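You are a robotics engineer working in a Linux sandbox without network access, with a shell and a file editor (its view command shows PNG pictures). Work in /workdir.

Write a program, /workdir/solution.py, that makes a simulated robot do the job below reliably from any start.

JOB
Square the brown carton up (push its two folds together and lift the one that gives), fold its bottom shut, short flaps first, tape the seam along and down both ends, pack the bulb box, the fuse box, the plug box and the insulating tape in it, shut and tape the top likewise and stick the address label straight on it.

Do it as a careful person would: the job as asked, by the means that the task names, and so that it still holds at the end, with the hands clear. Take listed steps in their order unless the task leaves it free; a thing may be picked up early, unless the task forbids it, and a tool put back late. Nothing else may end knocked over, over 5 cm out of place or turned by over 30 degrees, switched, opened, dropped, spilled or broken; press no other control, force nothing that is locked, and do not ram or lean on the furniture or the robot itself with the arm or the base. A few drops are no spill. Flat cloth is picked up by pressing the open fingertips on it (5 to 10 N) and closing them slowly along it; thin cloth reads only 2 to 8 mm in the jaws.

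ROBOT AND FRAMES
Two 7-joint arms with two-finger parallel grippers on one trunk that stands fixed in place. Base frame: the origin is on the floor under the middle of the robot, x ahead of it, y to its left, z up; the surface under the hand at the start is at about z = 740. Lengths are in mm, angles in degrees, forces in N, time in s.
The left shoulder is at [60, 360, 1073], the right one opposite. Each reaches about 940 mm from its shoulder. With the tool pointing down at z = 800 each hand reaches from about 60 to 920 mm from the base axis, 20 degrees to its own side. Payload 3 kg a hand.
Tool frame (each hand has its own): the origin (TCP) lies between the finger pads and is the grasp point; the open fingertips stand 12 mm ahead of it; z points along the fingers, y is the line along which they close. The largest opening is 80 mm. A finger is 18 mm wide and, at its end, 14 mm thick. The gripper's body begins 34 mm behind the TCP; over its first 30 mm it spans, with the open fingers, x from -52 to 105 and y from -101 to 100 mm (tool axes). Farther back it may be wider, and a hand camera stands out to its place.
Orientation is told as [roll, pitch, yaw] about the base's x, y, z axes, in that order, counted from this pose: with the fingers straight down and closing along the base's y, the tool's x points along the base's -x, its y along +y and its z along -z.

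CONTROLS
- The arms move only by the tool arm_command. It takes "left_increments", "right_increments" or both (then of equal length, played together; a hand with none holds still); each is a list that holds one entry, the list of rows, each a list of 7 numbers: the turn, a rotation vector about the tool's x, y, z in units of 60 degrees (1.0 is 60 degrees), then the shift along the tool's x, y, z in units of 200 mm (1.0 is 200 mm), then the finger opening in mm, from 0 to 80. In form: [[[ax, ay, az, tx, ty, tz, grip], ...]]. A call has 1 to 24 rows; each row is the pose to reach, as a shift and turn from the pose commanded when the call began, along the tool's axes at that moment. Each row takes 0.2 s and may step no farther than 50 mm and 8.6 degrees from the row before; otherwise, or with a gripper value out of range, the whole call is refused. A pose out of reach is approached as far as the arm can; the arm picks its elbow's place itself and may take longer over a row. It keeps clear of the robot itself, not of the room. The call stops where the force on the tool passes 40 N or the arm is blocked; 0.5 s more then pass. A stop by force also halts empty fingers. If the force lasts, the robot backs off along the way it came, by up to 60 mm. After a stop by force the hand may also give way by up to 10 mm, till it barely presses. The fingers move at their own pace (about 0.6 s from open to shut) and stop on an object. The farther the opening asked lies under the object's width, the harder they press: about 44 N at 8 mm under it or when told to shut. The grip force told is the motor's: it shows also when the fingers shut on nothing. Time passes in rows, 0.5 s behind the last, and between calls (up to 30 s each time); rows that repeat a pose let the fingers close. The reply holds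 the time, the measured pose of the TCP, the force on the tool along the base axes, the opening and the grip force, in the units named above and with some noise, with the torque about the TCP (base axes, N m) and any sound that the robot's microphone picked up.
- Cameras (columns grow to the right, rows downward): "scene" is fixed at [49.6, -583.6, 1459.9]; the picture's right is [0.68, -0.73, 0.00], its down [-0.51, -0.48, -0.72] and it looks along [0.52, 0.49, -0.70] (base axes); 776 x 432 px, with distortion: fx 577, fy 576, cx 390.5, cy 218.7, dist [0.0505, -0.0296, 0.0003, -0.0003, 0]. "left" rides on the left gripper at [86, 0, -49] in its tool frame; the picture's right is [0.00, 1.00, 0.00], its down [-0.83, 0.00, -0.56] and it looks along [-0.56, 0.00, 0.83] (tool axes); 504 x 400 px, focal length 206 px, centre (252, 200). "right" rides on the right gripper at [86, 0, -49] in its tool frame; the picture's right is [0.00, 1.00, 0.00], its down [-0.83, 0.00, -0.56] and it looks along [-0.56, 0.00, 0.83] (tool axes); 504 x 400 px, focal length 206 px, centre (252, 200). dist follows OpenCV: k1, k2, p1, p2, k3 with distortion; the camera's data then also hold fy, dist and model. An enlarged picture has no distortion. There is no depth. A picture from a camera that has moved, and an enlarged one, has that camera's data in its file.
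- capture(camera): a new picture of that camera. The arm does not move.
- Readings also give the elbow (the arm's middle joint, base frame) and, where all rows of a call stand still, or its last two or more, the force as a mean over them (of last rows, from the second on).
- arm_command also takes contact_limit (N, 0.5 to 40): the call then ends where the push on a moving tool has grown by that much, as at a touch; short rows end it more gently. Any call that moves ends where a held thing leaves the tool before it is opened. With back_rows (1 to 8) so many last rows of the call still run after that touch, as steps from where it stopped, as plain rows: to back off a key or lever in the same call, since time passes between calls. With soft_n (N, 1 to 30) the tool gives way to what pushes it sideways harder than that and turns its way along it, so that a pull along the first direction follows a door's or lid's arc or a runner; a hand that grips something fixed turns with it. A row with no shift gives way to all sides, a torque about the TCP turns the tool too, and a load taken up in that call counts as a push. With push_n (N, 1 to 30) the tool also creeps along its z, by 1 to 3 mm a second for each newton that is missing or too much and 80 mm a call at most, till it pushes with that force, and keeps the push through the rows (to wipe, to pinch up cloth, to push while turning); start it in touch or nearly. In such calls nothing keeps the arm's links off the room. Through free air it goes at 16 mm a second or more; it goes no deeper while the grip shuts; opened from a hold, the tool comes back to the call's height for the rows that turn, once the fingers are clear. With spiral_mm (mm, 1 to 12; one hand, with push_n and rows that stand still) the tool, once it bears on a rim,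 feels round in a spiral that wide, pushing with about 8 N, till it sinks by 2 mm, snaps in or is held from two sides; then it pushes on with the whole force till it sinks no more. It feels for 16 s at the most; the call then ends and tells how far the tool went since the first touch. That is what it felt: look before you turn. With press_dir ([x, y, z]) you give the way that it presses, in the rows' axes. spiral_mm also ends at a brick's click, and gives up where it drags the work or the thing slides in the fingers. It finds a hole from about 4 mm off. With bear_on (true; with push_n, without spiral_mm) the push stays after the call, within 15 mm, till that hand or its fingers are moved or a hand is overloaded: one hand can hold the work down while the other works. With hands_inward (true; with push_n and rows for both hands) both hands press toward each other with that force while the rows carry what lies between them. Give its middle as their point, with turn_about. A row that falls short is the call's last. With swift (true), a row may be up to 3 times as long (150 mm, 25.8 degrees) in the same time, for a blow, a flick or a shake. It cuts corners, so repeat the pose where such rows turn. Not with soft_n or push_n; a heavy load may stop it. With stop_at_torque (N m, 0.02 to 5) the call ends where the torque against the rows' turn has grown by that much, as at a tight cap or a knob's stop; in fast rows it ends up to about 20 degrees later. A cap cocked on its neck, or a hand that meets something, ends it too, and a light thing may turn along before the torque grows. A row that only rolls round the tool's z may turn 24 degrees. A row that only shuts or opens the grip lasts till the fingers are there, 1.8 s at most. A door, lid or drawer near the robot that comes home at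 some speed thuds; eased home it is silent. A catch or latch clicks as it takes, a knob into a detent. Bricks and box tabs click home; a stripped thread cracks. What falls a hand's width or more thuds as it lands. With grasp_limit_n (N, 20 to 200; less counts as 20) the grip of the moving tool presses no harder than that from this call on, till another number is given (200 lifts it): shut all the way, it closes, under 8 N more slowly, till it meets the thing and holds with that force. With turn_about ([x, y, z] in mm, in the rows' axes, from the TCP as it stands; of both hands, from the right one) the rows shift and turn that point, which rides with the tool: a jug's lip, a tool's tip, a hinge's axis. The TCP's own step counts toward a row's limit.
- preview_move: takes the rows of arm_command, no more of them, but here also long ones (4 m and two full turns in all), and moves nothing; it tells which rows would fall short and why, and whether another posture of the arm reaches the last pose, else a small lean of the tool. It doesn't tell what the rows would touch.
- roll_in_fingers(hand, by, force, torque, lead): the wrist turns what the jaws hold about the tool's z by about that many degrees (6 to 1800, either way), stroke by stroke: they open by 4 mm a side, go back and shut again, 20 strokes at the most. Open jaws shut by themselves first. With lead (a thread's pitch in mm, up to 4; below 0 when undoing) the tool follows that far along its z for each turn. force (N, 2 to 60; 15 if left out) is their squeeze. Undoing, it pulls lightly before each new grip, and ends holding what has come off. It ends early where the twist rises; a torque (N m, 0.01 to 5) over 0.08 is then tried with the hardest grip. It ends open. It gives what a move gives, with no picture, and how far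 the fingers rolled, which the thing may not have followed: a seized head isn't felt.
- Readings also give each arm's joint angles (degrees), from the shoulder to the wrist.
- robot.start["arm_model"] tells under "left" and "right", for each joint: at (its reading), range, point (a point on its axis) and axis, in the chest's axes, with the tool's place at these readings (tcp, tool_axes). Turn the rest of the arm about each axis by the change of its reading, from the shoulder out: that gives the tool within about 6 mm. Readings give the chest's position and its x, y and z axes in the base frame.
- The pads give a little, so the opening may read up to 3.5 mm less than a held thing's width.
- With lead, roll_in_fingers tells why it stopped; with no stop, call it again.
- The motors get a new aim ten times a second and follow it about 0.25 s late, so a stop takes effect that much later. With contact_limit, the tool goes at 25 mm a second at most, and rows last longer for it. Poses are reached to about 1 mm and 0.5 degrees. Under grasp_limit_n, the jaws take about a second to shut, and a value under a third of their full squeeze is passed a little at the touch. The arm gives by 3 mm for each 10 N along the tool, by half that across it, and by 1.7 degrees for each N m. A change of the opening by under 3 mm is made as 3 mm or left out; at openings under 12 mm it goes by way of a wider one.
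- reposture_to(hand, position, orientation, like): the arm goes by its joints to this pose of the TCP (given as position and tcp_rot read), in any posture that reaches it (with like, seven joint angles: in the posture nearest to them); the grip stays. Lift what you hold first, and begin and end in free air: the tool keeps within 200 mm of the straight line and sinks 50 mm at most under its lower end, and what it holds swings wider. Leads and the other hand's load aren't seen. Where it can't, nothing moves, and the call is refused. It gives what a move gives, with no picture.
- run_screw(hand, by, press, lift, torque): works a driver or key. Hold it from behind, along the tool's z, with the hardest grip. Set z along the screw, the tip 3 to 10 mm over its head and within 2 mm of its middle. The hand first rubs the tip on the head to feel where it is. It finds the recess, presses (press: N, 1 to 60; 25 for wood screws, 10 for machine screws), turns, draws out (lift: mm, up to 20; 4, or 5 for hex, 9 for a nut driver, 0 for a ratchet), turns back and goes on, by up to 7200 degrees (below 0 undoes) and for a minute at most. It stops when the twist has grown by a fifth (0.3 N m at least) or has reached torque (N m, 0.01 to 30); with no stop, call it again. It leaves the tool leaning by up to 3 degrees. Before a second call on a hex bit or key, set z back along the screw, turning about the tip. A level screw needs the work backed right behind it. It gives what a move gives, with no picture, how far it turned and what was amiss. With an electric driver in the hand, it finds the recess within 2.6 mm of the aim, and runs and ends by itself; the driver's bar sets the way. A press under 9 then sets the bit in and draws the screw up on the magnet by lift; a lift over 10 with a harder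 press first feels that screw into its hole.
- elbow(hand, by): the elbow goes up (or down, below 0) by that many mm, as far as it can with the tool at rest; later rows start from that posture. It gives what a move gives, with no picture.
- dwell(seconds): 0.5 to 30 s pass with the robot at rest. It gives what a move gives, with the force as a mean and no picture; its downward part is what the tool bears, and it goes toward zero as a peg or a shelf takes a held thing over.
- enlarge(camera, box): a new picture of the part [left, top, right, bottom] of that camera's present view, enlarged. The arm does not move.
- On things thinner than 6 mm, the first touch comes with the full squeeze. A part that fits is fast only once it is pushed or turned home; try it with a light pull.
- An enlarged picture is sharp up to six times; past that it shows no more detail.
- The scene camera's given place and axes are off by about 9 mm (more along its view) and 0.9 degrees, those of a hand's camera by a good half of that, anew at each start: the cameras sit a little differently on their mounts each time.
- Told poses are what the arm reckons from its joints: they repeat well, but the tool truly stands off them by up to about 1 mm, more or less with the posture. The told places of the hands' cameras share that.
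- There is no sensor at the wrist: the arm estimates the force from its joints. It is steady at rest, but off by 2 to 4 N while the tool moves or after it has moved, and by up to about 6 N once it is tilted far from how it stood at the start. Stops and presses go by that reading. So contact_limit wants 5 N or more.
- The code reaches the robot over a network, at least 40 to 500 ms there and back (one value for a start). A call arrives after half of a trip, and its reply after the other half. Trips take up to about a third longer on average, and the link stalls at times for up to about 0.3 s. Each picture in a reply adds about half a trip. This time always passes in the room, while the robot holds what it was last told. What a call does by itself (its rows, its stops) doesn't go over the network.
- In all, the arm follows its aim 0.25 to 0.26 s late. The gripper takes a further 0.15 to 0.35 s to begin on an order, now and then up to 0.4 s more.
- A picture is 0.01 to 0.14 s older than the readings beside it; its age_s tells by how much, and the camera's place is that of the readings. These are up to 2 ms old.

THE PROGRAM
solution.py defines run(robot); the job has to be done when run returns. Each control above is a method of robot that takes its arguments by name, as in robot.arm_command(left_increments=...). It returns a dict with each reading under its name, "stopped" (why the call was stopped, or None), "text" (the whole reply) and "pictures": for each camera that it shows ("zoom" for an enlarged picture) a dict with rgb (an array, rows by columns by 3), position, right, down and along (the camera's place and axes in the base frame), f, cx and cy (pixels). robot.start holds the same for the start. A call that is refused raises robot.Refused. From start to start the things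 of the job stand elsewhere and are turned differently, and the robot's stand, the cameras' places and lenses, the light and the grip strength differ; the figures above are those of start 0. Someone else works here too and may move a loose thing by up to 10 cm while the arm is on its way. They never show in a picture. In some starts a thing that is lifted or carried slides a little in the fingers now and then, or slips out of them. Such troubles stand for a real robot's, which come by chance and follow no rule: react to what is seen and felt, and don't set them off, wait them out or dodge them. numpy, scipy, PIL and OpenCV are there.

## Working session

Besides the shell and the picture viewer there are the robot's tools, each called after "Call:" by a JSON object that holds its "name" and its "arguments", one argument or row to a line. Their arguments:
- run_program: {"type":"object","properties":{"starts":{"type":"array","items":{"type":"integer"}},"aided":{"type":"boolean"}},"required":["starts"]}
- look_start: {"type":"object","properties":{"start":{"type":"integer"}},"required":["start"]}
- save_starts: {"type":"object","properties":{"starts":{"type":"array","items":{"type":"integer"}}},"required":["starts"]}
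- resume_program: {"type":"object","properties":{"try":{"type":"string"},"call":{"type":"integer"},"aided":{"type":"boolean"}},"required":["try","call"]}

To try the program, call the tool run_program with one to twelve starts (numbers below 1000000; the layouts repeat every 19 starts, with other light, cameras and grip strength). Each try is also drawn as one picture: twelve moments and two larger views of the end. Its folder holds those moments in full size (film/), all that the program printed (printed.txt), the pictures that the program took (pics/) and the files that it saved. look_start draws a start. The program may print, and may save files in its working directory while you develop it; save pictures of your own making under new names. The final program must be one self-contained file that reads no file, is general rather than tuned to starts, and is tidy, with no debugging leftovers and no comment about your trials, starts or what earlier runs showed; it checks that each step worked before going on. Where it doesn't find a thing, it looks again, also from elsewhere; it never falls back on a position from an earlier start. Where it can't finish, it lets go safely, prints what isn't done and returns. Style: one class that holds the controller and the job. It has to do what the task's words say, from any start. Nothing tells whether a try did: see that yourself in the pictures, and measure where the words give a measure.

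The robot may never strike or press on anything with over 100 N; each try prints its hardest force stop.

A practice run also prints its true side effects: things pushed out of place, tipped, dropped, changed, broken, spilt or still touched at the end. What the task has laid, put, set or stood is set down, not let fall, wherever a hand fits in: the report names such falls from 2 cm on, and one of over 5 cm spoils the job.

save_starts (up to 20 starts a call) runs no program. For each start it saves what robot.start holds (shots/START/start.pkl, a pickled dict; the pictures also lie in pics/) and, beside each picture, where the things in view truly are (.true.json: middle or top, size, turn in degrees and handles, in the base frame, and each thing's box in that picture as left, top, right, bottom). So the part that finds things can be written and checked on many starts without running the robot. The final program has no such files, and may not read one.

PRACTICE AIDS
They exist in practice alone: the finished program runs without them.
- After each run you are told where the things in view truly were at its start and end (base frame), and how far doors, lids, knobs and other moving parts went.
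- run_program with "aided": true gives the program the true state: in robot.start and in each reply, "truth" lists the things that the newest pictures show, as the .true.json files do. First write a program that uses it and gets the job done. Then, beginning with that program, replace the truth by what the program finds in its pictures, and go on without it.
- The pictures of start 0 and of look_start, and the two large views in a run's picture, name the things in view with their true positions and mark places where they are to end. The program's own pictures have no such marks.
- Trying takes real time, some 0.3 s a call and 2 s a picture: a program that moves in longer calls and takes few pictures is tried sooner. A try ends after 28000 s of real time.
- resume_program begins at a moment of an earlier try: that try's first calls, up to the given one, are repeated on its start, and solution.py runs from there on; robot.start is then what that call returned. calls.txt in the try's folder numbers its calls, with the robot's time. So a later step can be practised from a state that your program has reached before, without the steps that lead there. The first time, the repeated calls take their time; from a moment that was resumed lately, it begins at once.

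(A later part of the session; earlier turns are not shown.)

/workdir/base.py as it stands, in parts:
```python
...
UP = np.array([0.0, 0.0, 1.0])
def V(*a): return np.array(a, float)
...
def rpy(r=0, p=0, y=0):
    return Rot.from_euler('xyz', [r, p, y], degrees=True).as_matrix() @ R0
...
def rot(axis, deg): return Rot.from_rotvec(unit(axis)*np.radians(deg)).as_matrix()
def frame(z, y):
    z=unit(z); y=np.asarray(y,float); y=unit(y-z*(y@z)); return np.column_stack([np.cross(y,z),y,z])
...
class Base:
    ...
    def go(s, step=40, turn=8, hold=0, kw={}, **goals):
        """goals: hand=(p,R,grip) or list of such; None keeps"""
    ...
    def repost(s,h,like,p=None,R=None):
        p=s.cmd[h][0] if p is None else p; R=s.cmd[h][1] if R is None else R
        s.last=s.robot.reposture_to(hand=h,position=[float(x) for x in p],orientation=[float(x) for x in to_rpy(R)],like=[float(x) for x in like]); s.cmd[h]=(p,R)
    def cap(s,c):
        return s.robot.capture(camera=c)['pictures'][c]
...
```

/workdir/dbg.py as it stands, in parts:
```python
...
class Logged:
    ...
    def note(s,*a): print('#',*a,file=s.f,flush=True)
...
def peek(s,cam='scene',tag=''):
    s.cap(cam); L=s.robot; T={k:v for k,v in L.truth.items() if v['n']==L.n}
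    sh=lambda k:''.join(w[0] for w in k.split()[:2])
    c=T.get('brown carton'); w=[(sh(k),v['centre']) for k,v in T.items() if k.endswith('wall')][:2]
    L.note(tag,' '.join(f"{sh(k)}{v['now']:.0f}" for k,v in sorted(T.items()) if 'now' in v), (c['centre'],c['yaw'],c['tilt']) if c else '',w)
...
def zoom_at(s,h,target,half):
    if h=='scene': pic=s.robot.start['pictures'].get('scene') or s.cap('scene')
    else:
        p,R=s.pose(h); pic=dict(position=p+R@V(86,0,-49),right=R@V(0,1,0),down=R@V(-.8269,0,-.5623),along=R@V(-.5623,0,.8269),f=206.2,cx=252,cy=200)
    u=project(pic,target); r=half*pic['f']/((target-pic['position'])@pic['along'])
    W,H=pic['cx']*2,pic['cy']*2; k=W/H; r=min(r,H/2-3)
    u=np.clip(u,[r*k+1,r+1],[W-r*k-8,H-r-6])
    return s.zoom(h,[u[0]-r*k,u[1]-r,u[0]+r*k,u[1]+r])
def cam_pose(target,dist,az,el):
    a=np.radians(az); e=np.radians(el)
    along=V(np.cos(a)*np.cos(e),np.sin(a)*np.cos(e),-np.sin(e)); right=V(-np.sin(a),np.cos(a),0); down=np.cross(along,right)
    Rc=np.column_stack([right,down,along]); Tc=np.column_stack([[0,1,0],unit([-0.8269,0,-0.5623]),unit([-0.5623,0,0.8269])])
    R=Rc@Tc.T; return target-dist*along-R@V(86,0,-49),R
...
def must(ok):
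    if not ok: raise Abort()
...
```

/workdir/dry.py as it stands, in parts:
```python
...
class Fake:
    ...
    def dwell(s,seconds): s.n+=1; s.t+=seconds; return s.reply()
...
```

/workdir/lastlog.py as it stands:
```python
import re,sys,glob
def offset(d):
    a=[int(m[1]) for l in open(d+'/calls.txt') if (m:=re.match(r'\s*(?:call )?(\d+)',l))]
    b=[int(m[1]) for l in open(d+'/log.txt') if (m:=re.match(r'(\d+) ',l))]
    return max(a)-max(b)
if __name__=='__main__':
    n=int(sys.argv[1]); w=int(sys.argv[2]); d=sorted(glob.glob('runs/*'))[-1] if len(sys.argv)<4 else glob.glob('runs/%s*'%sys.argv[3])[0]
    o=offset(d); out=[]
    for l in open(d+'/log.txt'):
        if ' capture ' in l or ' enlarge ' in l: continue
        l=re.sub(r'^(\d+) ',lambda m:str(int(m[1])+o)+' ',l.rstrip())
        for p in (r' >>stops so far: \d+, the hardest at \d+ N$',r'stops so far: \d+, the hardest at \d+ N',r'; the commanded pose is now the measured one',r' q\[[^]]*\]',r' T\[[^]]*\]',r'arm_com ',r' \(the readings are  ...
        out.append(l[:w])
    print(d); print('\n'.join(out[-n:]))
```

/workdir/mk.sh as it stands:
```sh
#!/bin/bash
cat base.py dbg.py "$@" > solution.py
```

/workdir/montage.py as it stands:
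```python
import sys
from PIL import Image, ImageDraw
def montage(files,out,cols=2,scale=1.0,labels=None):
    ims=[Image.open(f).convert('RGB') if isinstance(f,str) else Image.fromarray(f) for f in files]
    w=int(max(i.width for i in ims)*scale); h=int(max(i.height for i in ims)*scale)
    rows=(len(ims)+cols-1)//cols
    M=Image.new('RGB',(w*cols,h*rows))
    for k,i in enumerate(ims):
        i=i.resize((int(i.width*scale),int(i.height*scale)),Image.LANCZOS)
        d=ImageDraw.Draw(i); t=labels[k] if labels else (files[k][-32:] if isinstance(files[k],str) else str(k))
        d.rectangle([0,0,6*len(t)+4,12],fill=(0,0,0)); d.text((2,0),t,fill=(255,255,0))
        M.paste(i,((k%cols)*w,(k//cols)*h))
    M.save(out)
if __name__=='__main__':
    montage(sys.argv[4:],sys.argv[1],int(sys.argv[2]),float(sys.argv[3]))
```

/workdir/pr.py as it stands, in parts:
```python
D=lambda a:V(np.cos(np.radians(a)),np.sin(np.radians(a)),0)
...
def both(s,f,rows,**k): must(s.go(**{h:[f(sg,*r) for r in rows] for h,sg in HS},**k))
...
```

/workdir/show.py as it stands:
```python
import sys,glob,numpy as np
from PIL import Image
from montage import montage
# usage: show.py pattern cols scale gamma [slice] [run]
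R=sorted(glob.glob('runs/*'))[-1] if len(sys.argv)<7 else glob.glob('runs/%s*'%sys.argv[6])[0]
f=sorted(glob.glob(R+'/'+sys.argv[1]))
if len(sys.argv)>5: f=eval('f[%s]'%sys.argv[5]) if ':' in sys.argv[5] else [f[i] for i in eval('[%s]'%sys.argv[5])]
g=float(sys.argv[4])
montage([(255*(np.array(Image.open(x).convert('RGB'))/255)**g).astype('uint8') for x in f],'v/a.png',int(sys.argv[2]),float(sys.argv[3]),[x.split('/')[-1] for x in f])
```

```bash
cd /workdir && cat $(ls -d runs/* | tail -1)/log.txt | sed 's/stops so far.*//; s/arm_com//; s/w[0-9.]* g0//g' | grep '^#' | cut -c1-1500;  python3 show.py 'pics/*zoom.png' 3 1.2 0.7
```

```text
# {'name': 'address label', 'centre': [575.0, -6.0, 815.0], 'size': [76.0, 114.0, 0.0], 'yaw': -111.0, 'tilt': 0, 'foot_top_z': [814.0, 816.0], 'n': 4} {'name': 'label feeder', 'centre': [599.0, -15.0, 777.0], 'size': [120.0, 118.0, 75.0], 'yaw': -111.0, 'tilt': 0, 'foot_top_z': [740.0, 815.0], 'n': 4}
# [{'name': 'bulb box', 'centre': [330.0, 7.0, 760.0], 'size': [85.0, 40.0, 40.0], 'yaw': -36.0, 'tilt': 0, 'foot_top_z': [740.0, 780.0], 'n': 9}, {'name': 'fuse box', 'centre': [395.0, 105.0, 752.0], 'size': [66.0, 42.0, 24.0], 'yaw': -99.0, 'tilt': 0, 'foot_top_z': [740.0, 764.0], 'n': 9}, {'name': 'plug box', 'centre': [560.0, 116.0, 760.0], 'size': [60.0, 52.0, 40.0], 'yaw': -168.0, 'tilt': 0, 'foot_top_z': [740.0, 780.0], 'n': 9}, {'name': 'insulating tape', 'centre': [430.0, 17.0, 749.0], 'size': [54.0, 53.0, 19.0], 'yaw': 88.0, 'tilt': 0, 'foot_top_z': [740.0, 759.0], 'n': 9}]
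```

View /workdir/v/a.png

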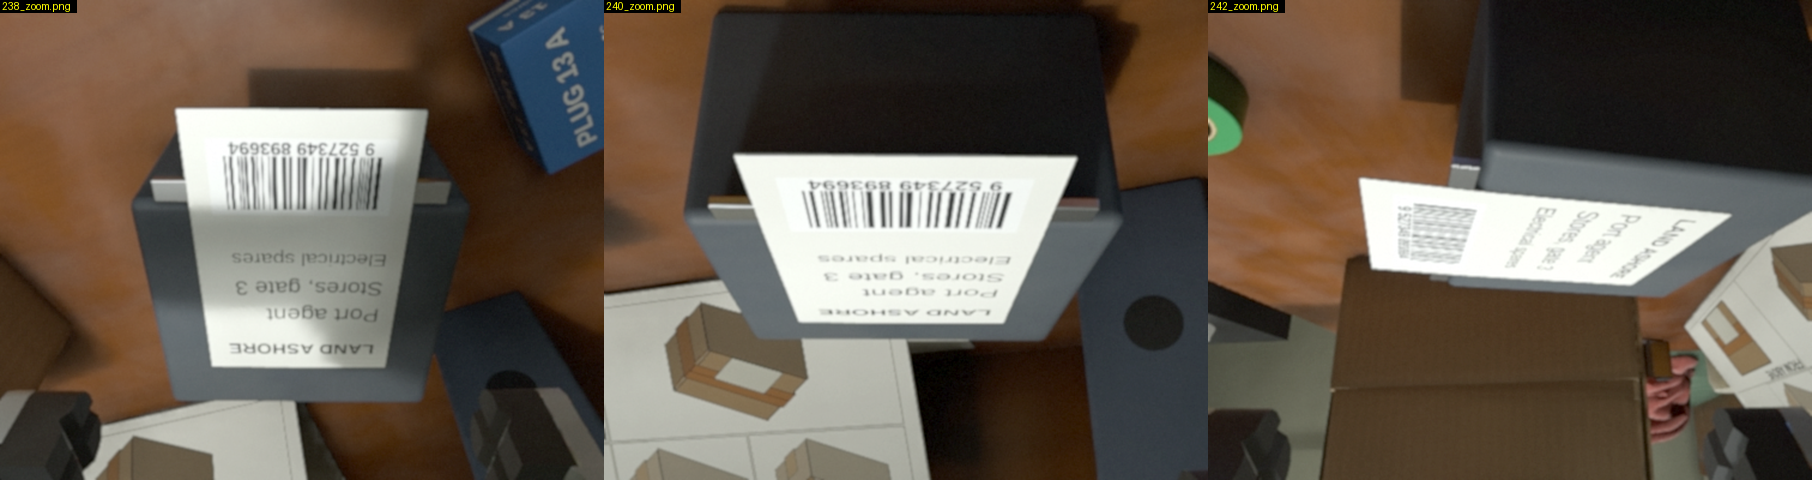

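```bash
cd /workdir
cat > pk.py <<'EOF'
def hook_pose(C,ex,sg,half,phi,r,b,gap=0):
    n=-sg*ex; p=np.radians(phi); bb=np.radians(b)
    d=n*np.sin(p)+UP*np.cos(p); o=-n*np.cos(p)+UP*np.sin(p)
    z=n*np.sin(bb)-UP*np.cos(bb); y=n*np.cos(bb)+UP*np.sin(bb); k=1 if sg>0 else -1
    return C+sg*ex*half+d*r-o*(1.75+gap)-z*12-y*40,frame(z,y*k),80
def pitched(yaw,p): return rpy(0,0,yaw)@rot([0,1,0],-p)
def pack(s,L,name,yaw,off,p,w,Cc,a,c,zb):
    """yaw: tool yaw at the grasp; off: TCP from the item's centre along tool x; c: item centre left of the carton's middle; zb: level of its bottom"""
    t=L.truth[name]; h=t['size'][2]; X=-D(yaw); R=pitched(yaw,p); up=h-4
    P=V(*t['centre'][:2],740+up)+X*off
    must(s.go(left=[(V(*P[:2],980),R,min(80,w+25)),(P+UP*40,R)])); must(s.go(step=10,left=(P,R))); must(s.go(hold=5,left=(P,R,0),kw=dict(grasp_limit_n=20)))
    must(s.go(step=30,left=(V(*P[:2],990),R)))
    R=pitched(a-90,p); Q=Cc+D(a+90)*(c+off); Q[2]=zb+up
    must(s.go(left=(V(*Q[:2],990),R)))
    must(s.go(step=10,left=(Q+UP*2,R),hold=2,kw=dict(contact_limit=8))); peek(s,'scene',name)
    must(s.go(hold=3,left=(Q+UP*2,R,min(80,w+14)))); must(s.go(step=20,left=(V(*Q[:2],990),R))); peek(s)
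    L.note(L.truth[name]['centre'],L.truth[name]['yaw'],L.truth[name]['tilt'])
EOF
cat > e3.py <<'EOF'
def main(s,L):
    s.repost('left',[10,0,10,120,0,60,0],V(450,0,1080),rpy(0,0,0)); s.cap('left'); s.cap('scene')
    a=4.5; C=V(518.8,-263.5,842.5); ex=D(a-90)
    f=lambda sg,phi,r,b,gap:hook_pose(C,ex,sg,76.75,phi,r,b,gap)
    both(s,f,[(0,150,22,12),(0,56,22,12)],step=25)
    both(s,f,[(-k,56,22-k/8,0) for k in range(10,91,10)],step=8,hold=2); peek(s,'scene','spread')
    s.last=s.robot.dwell(seconds=12)
    both(s,f,[(-60,56,11,0),(-35,56,11,5),(-15,150,11,0)],step=15); peek(s,'scene','rest')
    must(s.go(right=(V(450,-560,1050),rpy(0,0,0))))
    pack(s,L,'bulb box',-36,31,13,40,C,a,-28,744)
    pack(s,L,'plug box',-78,-14,20,60,C,a,44,744)
    pack(s,L,'fuse box',-99,20,10,42,C,a,-24,784)
    pack(s,L,'insulating tape',-85,0,20,54,C,a,42,784)
    p,R=cam_pose(C,200,0,75); must(s.go(left=(p,R))); zoom_at(s,'left',C-UP*40,110)
EOF
./mk.sh pr.py tp.py pk.py e3.py; PAR="035:104 039:120 040:131 041:153 042:158 043:170" python3 dry.py 044 183 | cut -c1-270 | sed 's/err 0//g; s/clear//g' | tail -28; python3 -c "
from base import *
exec(open('pk.py').read()); print(pitched(0,20)@V(111,0,-49))"
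```

```text
1 reposture 7.592070848135411e-07 [ 20.  -3.  22. 121.   1.  62.  42.]
13 gap 276 | l [305.  25. 776.] [ -0. -13. -36.]  marg 23(j7)  (-17, 'bulb box') q[ 19  24  23 146 -94  10  95]
23 gap 525 | l [563. 102. 776.] [  0. -20. -78.]  marg 41(j6)  (-17, 'plug box') q[ -8  37  30 129  -2   8 -61]
33 gap 465 | l [398. 125. 760.] [  0. -10. -99.]  marg 21(j4)  (-17, 'fuse box') q[  2  25  24 153 -15   2 -60]
42 gap 294 | l [430.  17. 755.] [  0. -20. -85.]  marg 38(j3)  (-1, 'fuse box') q[ -79  -49  126  132  102   45 -116]
43 gap 293 | l [430.  17. 755.] [  0. -20. -85.]  marg 38(j3)  (-16, 'insulating tape') q[ -79  -50  126  132  102   45 -116]
51 gap 123 | l [ 532. -264.  961.] [-0. 19. -0.] err 117 marg 0(j3)  (196, 'box file') q[-133  -76  164   10   20  105   52]
dry ok 52 calls 111 s
[-121.06486793    0.            8.08070251]
```

```bash
cd /workdir && ls
```

```text
base.py
dbg.py
dry.py
e1.py
e2.py
e3.py
e4.py
e5.py
e6.py
extra.json
gapat.py
gun.py
k1.py
k2.py
k3.py
k4.py
kin.py
last.sh
lastlog.py
lay.py
mk.sh
montage.py
pics
pk.py
pr.py
runs
shots
show.py
solution.py
sq.py
start0
tp.py
v
world.py
```

```bash
cd /workdir && cat base.py dbg.py pr.py pk.py e3.py mk.sh
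```

```text
import numpy as np
import cv2
from scipy.spatial.transform import Rotation as Rot

R0 = np.diag([-1.0, 1.0, -1.0])
UP = np.array([0.0, 0.0, 1.0])
def V(*a): return np.array(a, float)
def unit(v): 
    v=np.asarray(v,float); return v/np.linalg.norm(v)
def rpy(r=0, p=0, y=0):
    return Rot.from_euler('xyz', [r, p, y], degrees=True).as_matrix() @ R0
def to_rpy(R): return Rot.from_matrix(R @ R0).as_euler('xyz', degrees=True)
def rot(axis, deg): return Rot.from_rotvec(unit(axis)*np.radians(deg)).as_matrix()
def frame(z, y):
    z=unit(z); y=np.asarray(y,float); y=unit(y-z*(y@z)); return np.column_stack([np.cross(y,z),y,z])
def frame_zx(z, x):
    z=unit(z); x=np.asarray(x,float); x=unit(x-z*(x@z)); return np.column_stack([x,np.cross(z,x),z])

class Base:
    def __init__(s, robot):
        s.robot=robot; s.last=robot.start
        s.cmd={h:s.pose(h) for h in ('left','right')}
        s.grip={h:min(80.,float(s.last[h+'_gripper_width'])) for h in ('left','right')}
    def pose(s,h):
        return V(*s.last[h+'_position']), rpy(*s.last[h+'_tcp_rot'])
    def say(s,tag=''):
        r=s.last
        print(tag,'t',r['time'],r['stopped'] or '', *[f"\n   {h[0]} {r[h+'_position']} {r[h+'_tcp_rot']} F{r[h+'_force']} T{r[h+'_torque']} w{r[h+'_gripper_width']} g{r[h+'_grip_force']} q{[int(x) for x in r[h+'_joint angles']]}" for h in ('left','right')])
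    def send(s, paths, **kw):
        """paths: hand -> list of (p,R,grip), one per row"""
        n=max(len(p) for p in paths.values())
        paths={h:p+[p[-1]]*(n-len(p)) for h,p in paths.items()}
        for i in range(0,n,24):
            args={}
            for h,path in paths.items():
                p0,Ra=s.cmd[h]
                args[h+'_increments']=[[[*map(float,np.degrees(Rot.from_matrix(Ra.T@R).as_rotvec())/60),*map(float,Ra.T@(p-p0)/200),float(g)] for p,R,g in path[i:i+24]]]
            s.last=s.robot.arm_command(**args,**kw)
            bad=bool(s.last['stopped']) or 'out of reach' in s.last['text'] or 'short' in s.last['text']
            for h,path in paths.items():
                p,R,g=path[min(n,i+24)-1]
                s.cmd[h]=s.pose(h) if bad or 'push_n' in kw or 'soft_n' in kw else (p,R); s.grip[h]=g
            if bad: return False
        return True
    def go(s, step=40, turn=8, hold=0, kw={}, **goals):
        """goals: hand=(p,R,grip) or list of such; None keeps"""
        goals={h:(g if isinstance(g,list) else [g]) for h,g in goals.items()}
        K=max(len(g) for g in goals.values())
        cur={h:(*s.cmd[h],s.grip[h]) for h in goals}
        paths={h:[] for h in goals}
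        for k in range(K):
            nxt={}; n=1
            for h,g in goals.items():
                w=g[min(k,len(g)-1)]; w=tuple(w)+(None,)*(3-len(w))
                nxt[h]=tuple(c if x is None else x for x,c in zip(w,cur[h]))
                d=np.linalg.norm(nxt[h][0]-cur[h][0]); a=np.degrees(Rot.from_matrix(cur[h][1].T@nxt[h][1]).magnitude())
                n=max(n,int(np.ceil(d/step)),int(np.ceil(a/turn)))
            for h in goals:
                rv=Rot.from_matrix(cur[h][1].T@nxt[h][1]).as_rotvec()
                for i in range(1,n+1):
                    t=i/n
                    paths[h].append((cur[h][0]+t*(np.asarray(nxt[h][0],float)-cur[h][0]),cur[h][1]@Rot.from_rotvec(rv*t).as_matrix(),nxt[h][2]))
            cur=nxt
        for h in paths: paths[h]+= [paths[h][-1]]*hold
        return s.send(paths,**kw)
    def repost(s,h,like,p=None,R=None):
        p=s.cmd[h][0] if p is None else p; R=s.cmd[h][1] if R is None else R
        s.last=s.robot.reposture_to(hand=h,position=[float(x) for x in p],orientation=[float(x) for x in to_rpy(R)],like=[float(x) for x in like]); s.cmd[h]=(p,R)
    def cap(s,c):
        return s.robot.capture(camera=c)['pictures'][c]
    def zoom(s,c,box):
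        return s.robot.enlarge(camera=c,box=box)['pictures']['zoom']

def project(pic,P):
    d=np.asarray(P,float)-pic['position']
    z=d@pic['along']; x=d@pic['right']/z; y=d@pic['down']/z
    if 'dist' in pic:
        k1,k2,p1,p2,k3=pic['dist'][:5]; r=x*x+y*y; k=1+r*(k1+r*(k2+r*k3))
        x,y=x*k+2*p1*x*y+p2*(r+2*x*x), y*k+p1*(r+2*y*y)+2*p2*x*y
    return np.stack([pic['cx']+pic['f']*x,pic['cy']+pic.get('fy',pic['f'])*y],-1)
def backproject(pic,uv,n,d):
    """pixel to the plane n.x=d"""
    uv=np.asarray(uv,float); x=(uv[...,0]-pic['cx'])/pic['f']; y=(uv[...,1]-pic['cy'])/pic.get('fy',pic['f'])
    r=np.asarray(pic['along'])+x[...,None]*np.asarray(pic['right'])+y[...,None]*np.asarray(pic['down'])
    return np.asarray(pic['position'])+r*((d-np.asarray(pic['position'])@n)/(r@n))[...,None]
import pickle, json
class Logged:
    """development wrapper: logs every call"""
    def __init__(s,robot):
        s._r=robot; s.start=robot.start; s.Refused=robot.Refused; s.f=open('log.txt','w'); s.n=0; s.truth={}; s.rec=[]
        s._t(robot.start)
    def _t(s,r):
        t=r.get('truth')
        if t:
            for x in (t['things'] if isinstance(t,dict) else t): s.truth[x['name'].replace('brown carton ','')]=dict(x,n=s.n)
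    def note(s,*a): print('#',*a,file=s.f,flush=True)
    def __getattr__(s,name):
        fn=getattr(s._r,name)
        def call(**kw):
            s.n+=1
            try: r=fn(**kw)
            except Exception as e:
                print(s.n,name,'EXC',e,file=s.f,flush=True); raise
            s._t(r)
            hs=[h for h in ('left','right') if h+'_increments' in kw or kw.get('hand')==h] or (['left','right'] if name=='dwell' else [])
            o={k:v for k,v in kw.items() if 'incr' not in k}
            line=f"{s.n} {name[:7]} t{r.get('time')} {o or ''} {r.get('stopped') or ''}"
            if name!='preview_move':
                for h in hs: line+=f" |{h[0]} {r[h+'_position']} {r[h+'_tcp_rot']} F{r[h+'_force']} T{r[h+'_torque']} w{r[h+'_gripper_width']} g{r[h+'_grip_force']:.0f} q{[int(x) for x in r[h+'_joint angles']]}".replace(', ',' ')
            extra=[l for l in r['text'].split('\n') if l and not l.startswith(('time','left_','right_','chest','left joints','right joints','truth'))]
            if extra and name not in('capture','enlarge'): line+=' >>'+' / '.join(extra)[:400]
            print(line,file=s.f,flush=True)
            return r
        return call
    def ang(s): return {k:v['now'] for k,v in s.truth.items() if 'now' in v}
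def carton_frame(L):
    t=L.truth['inside']; a=np.radians(t['yaw']); ex=V(np.cos(a),np.sin(a),0); ey=np.cross(UP,ex)
    c=V(*t['top'])+45*ey; c[2]=740
    return c,ex,ey
def peek(s,cam='scene',tag=''):
    s.cap(cam); L=s.robot; T={k:v for k,v in L.truth.items() if v['n']==L.n}
    sh=lambda k:''.join(w[0] for w in k.split()[:2])
    c=T.get('brown carton'); w=[(sh(k),v['centre']) for k,v in T.items() if k.endswith('wall')][:2]
    L.note(tag,' '.join(f"{sh(k)}{v['now']:.0f}" for k,v in sorted(T.items()) if 'now' in v), (c['centre'],c['yaw'],c['tilt']) if c else '',w)
def look(s,h,target,dist,az,el,half=50,safe=900,cap=False):
    a=np.radians(az); e=np.radians(el)
    along=V(np.cos(a)*np.cos(e),np.sin(a)*np.cos(e),-np.sin(e)); right=V(-np.sin(a),np.cos(a),0); down=np.cross(along,right)
    Rc=np.column_stack([right,down,along]); Tc=np.column_stack([[0,1,0],unit([-0.8269,0,-0.5623]),unit([-0.5623,0,0.8269])])
    R=Rc@Tc.T; p=target-dist*along-R@V(86,0,-49)
    q=s.cmd[h][0].copy(); q[2]=max(q[2],safe); q2=p.copy(); q2[2]=max(p[2],safe)
    s.go(**{h:[(q,None),(q2,R),(p,R)]})
    zoom_at(s,h,target,half)
def zoom_at(s,h,target,half):
    if h=='scene': pic=s.robot.start['pictures'].get('scene') or s.cap('scene')
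    else:
        p,R=s.pose(h); pic=dict(position=p+R@V(86,0,-49),right=R@V(0,1,0),down=R@V(-.8269,0,-.5623),along=R@V(-.5623,0,.8269),f=206.2,cx=252,cy=200)
    u=project(pic,target); r=half*pic['f']/((target-pic['position'])@pic['along'])
    W,H=pic['cx']*2,pic['cy']*2; k=W/H; r=min(r,H/2-3)
    u=np.clip(u,[r*k+1,r+1],[W-r*k-8,H-r-6])
    return s.zoom(h,[u[0]-r*k,u[1]-r,u[0]+r*k,u[1]+r])
def cam_pose(target,dist,az,el):
    a=np.radians(az); e=np.radians(el)
    along=V(np.cos(a)*np.cos(e),np.sin(a)*np.cos(e),-np.sin(e)); right=V(-np.sin(a),np.cos(a),0); down=np.cross(along,right)
    Rc=np.column_stack([right,down,along]); Tc=np.column_stack([[0,1,0],unit([-0.8269,0,-0.5623]),unit([-0.5623,0,0.8269])])
    R=Rc@Tc.T; return target-dist*along-R@V(86,0,-49),R
class Abort(Exception): pass
def must(ok):
    if not ok: raise Abort()
def run(robot):
    L=Logged(robot); s=Base(L)
    try: main(s,L)
    except Abort: L.note('ABORT'); peek(s)
D=lambda a:V(np.cos(np.radians(a)),np.sin(np.radians(a)),0)
def pad_pose(C,ex,sg,half,b,tilt,off,flip=False):
    """C carton centre, off: contact offset from centre in the hand's tilted frame (ahead, up)"""
    n=-sg*ex; b=np.radians(b); z=n*np.sin(b)-UP*np.cos(b); y=n*np.cos(b)+UP*np.sin(b)
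    k=(1 if sg>0 else -1)*(-1 if flip else 1); Q=rot(-ex,tilt)
    R=Q@frame(z,y*k); return C+Q@(np.cross(UP,ex)*off[0]+UP*off[1])+sg*ex*half-R@V(0,-40*k,12),R,80
HS=(('left',-1),('right',1))
def both(s,f,rows,**k): must(s.go(**{h:[f(sg,*r) for r in rows] for h,sg in HS},**k))
def turn90(s,C0,a0,C1,a1,t0=-15,b=40,up=47,H=109.5,lift=45):
    off=V(-up*np.sin(np.radians(t0)),up*np.cos(np.radians(t0)))
    f=lambda sg,C,a,half,t:pad_pose(C,D(a),sg,half,b,t,off)
    both(s,f,[(C0+UP*100,a0,128,t0),(C0,a0,128,t0)],step=30)
    both(s,f,[(C0,a0,H,t0)],step=4,hold=2)
    rows=[(C0+UP*25,a0,H,t0)]
    for k in np.arange(1,10)/9:
        t=np.radians(90*k); C=C0+(C1-C0)*k
        C[2]=740+(C0[2]-740)*np.cos(t)+(C1[2]-740)*np.sin(t)+(22 if k<1 else 10); rows.append((C,a0+(a1-a0)*k,H,t0+90*k))
    both(s,f,rows,step=20,turn=5); peek(s,'scene','air')
    both(s,f,[(C1,a1,H,t0+90)],step=4,hold=1)
    both(s,f,[(C1,a1,126,t0+90)],step=5)
    both(s,f,[(C1+UP*150,a1,135,t0+90),(C1+UP*200,a1,150,t0+45),(C1+UP*200,a1,170,0)],step=30)
def flap_pose(C,ex,sg,half,phi,r,b,gap=0):
    """C: hinge-level centre; inner finger's tip on the flap's outer face at radius r"""
    n=-sg*ex; p=np.radians(phi); bb=np.radians(b)
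    d=n*np.sin(p)+UP*np.cos(p); o=-n*np.cos(p)+UP*np.sin(p)
    z=n*np.sin(bb)-UP*np.cos(bb); y=n*np.cos(bb)+UP*np.sin(bb); k=1 if sg>0 else -1
    R=frame(z,y*k); e=40+(12 if y@o<0 else 0)
    return C+sg*ex*half+d*r+o*(1.75+gap)-z*12-y*e,R,80
def long_pose(C,ex,sg,phi,r,gap=0,beta=28,off=25,near='left'):
    """closed fingers on a long flap; left hand (sg=-1) takes the near flap"""
    m=np.cross(UP,ex)*(1 if sg<0 else -1)   # inward normal of this hand's flap
    n=-sg*ex; p=np.radians(phi); b=np.radians(beta)
    d=m*np.sin(p)+UP*np.cos(p); o=-m*np.cos(p)+UP*np.sin(p)
    R=frame_zx(n*np.sin(b)-UP*np.cos(b),-n*np.cos(b)-UP*np.sin(b))
    return C-m*76.75+sg*ex*off+d*r+o*(1.75+gap)-m*12-R@V(9,0,12),R,0
def hook_pose(C,ex,sg,half,phi,r,b,gap=0):
    n=-sg*ex; p=np.radians(phi); bb=np.radians(b)
    d=n*np.sin(p)+UP*np.cos(p); o=-n*np.cos(p)+UP*np.sin(p)
    z=n*np.sin(bb)-UP*np.cos(bb); y=n*np.cos(bb)+UP*np.sin(bb); k=1 if sg>0 else -1
    return C+sg*ex*half+d*r-o*(1.75+gap)-z*12-y*40,frame(z,y*k),80
def pitched(yaw,p): return rpy(0,0,yaw)@rot([0,1,0],-p)
def pack(s,L,name,yaw,off,p,w,Cc,a,c,zb):
    """yaw: tool yaw at the grasp; off: TCP from the item's centre along tool x; c: item centre left of the carton's middle; zb: level of its bottom"""
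    t=L.truth[name]; h=t['size'][2]; X=-D(yaw); R=pitched(yaw,p); up=h-4
    P=V(*t['centre'][:2],740+up)+X*off
    must(s.go(left=[(V(*P[:2],980),R,min(80,w+25)),(P+UP*40,R)])); must(s.go(step=10,left=(P,R))); must(s.go(hold=5,left=(P,R,0),kw=dict(grasp_limit_n=20)))
    must(s.go(step=30,left=(V(*P[:2],990),R)))
    R=pitched(a-90,p); Q=Cc+D(a+90)*(c+off); Q[2]=zb+up
    must(s.go(left=(V(*Q[:2],990),R)))
    must(s.go(step=10,left=(Q+UP*2,R),hold=2,kw=dict(contact_limit=8))); peek(s,'scene',name)
    must(s.go(hold=3,left=(Q+UP*2,R,min(80,w+14)))); must(s.go(step=20,left=(V(*Q[:2],990),R))); peek(s)
    L.note(L.truth[name]['centre'],L.truth[name]['yaw'],L.truth[name]['tilt'])
def main(s,L):
    s.repost('left',[10,0,10,120,0,60,0],V(450,0,1080),rpy(0,0,0)); s.cap('left'); s.cap('scene')
    a=4.5; C=V(518.8,-263.5,842.5); ex=D(a-90)
    f=lambda sg,phi,r,b,gap:hook_pose(C,ex,sg,76.75,phi,r,b,gap)
    both(s,f,[(0,150,22,12),(0,56,22,12)],step=25)
    both(s,f,[(-k,56,22-k/8,0) for k in range(10,91,10)],step=8,hold=2); peek(s,'scene','spread')
    s.last=s.robot.dwell(seconds=12)
    both(s,f,[(-60,56,11,0),(-35,56,11,5),(-15,150,11,0)],step=15); peek(s,'scene','rest')
    must(s.go(right=(V(450,-560,1050),rpy(0,0,0))))
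    pack(s,L,'bulb box',-36,31,13,40,C,a,-28,744)
    pack(s,L,'plug box',-78,-14,20,60,C,a,44,744)
    pack(s,L,'fuse box',-99,20,10,42,C,a,-24,784)
    pack(s,L,'insulating tape',-85,0,20,54,C,a,42,784)
    p,R=cam_pose(C,200,0,75); must(s.go(left=(p,R))); zoom_at(s,'left',C-UP*40,110)
#!/bin/bash
cat base.py dbg.py "$@" > solution.py
```

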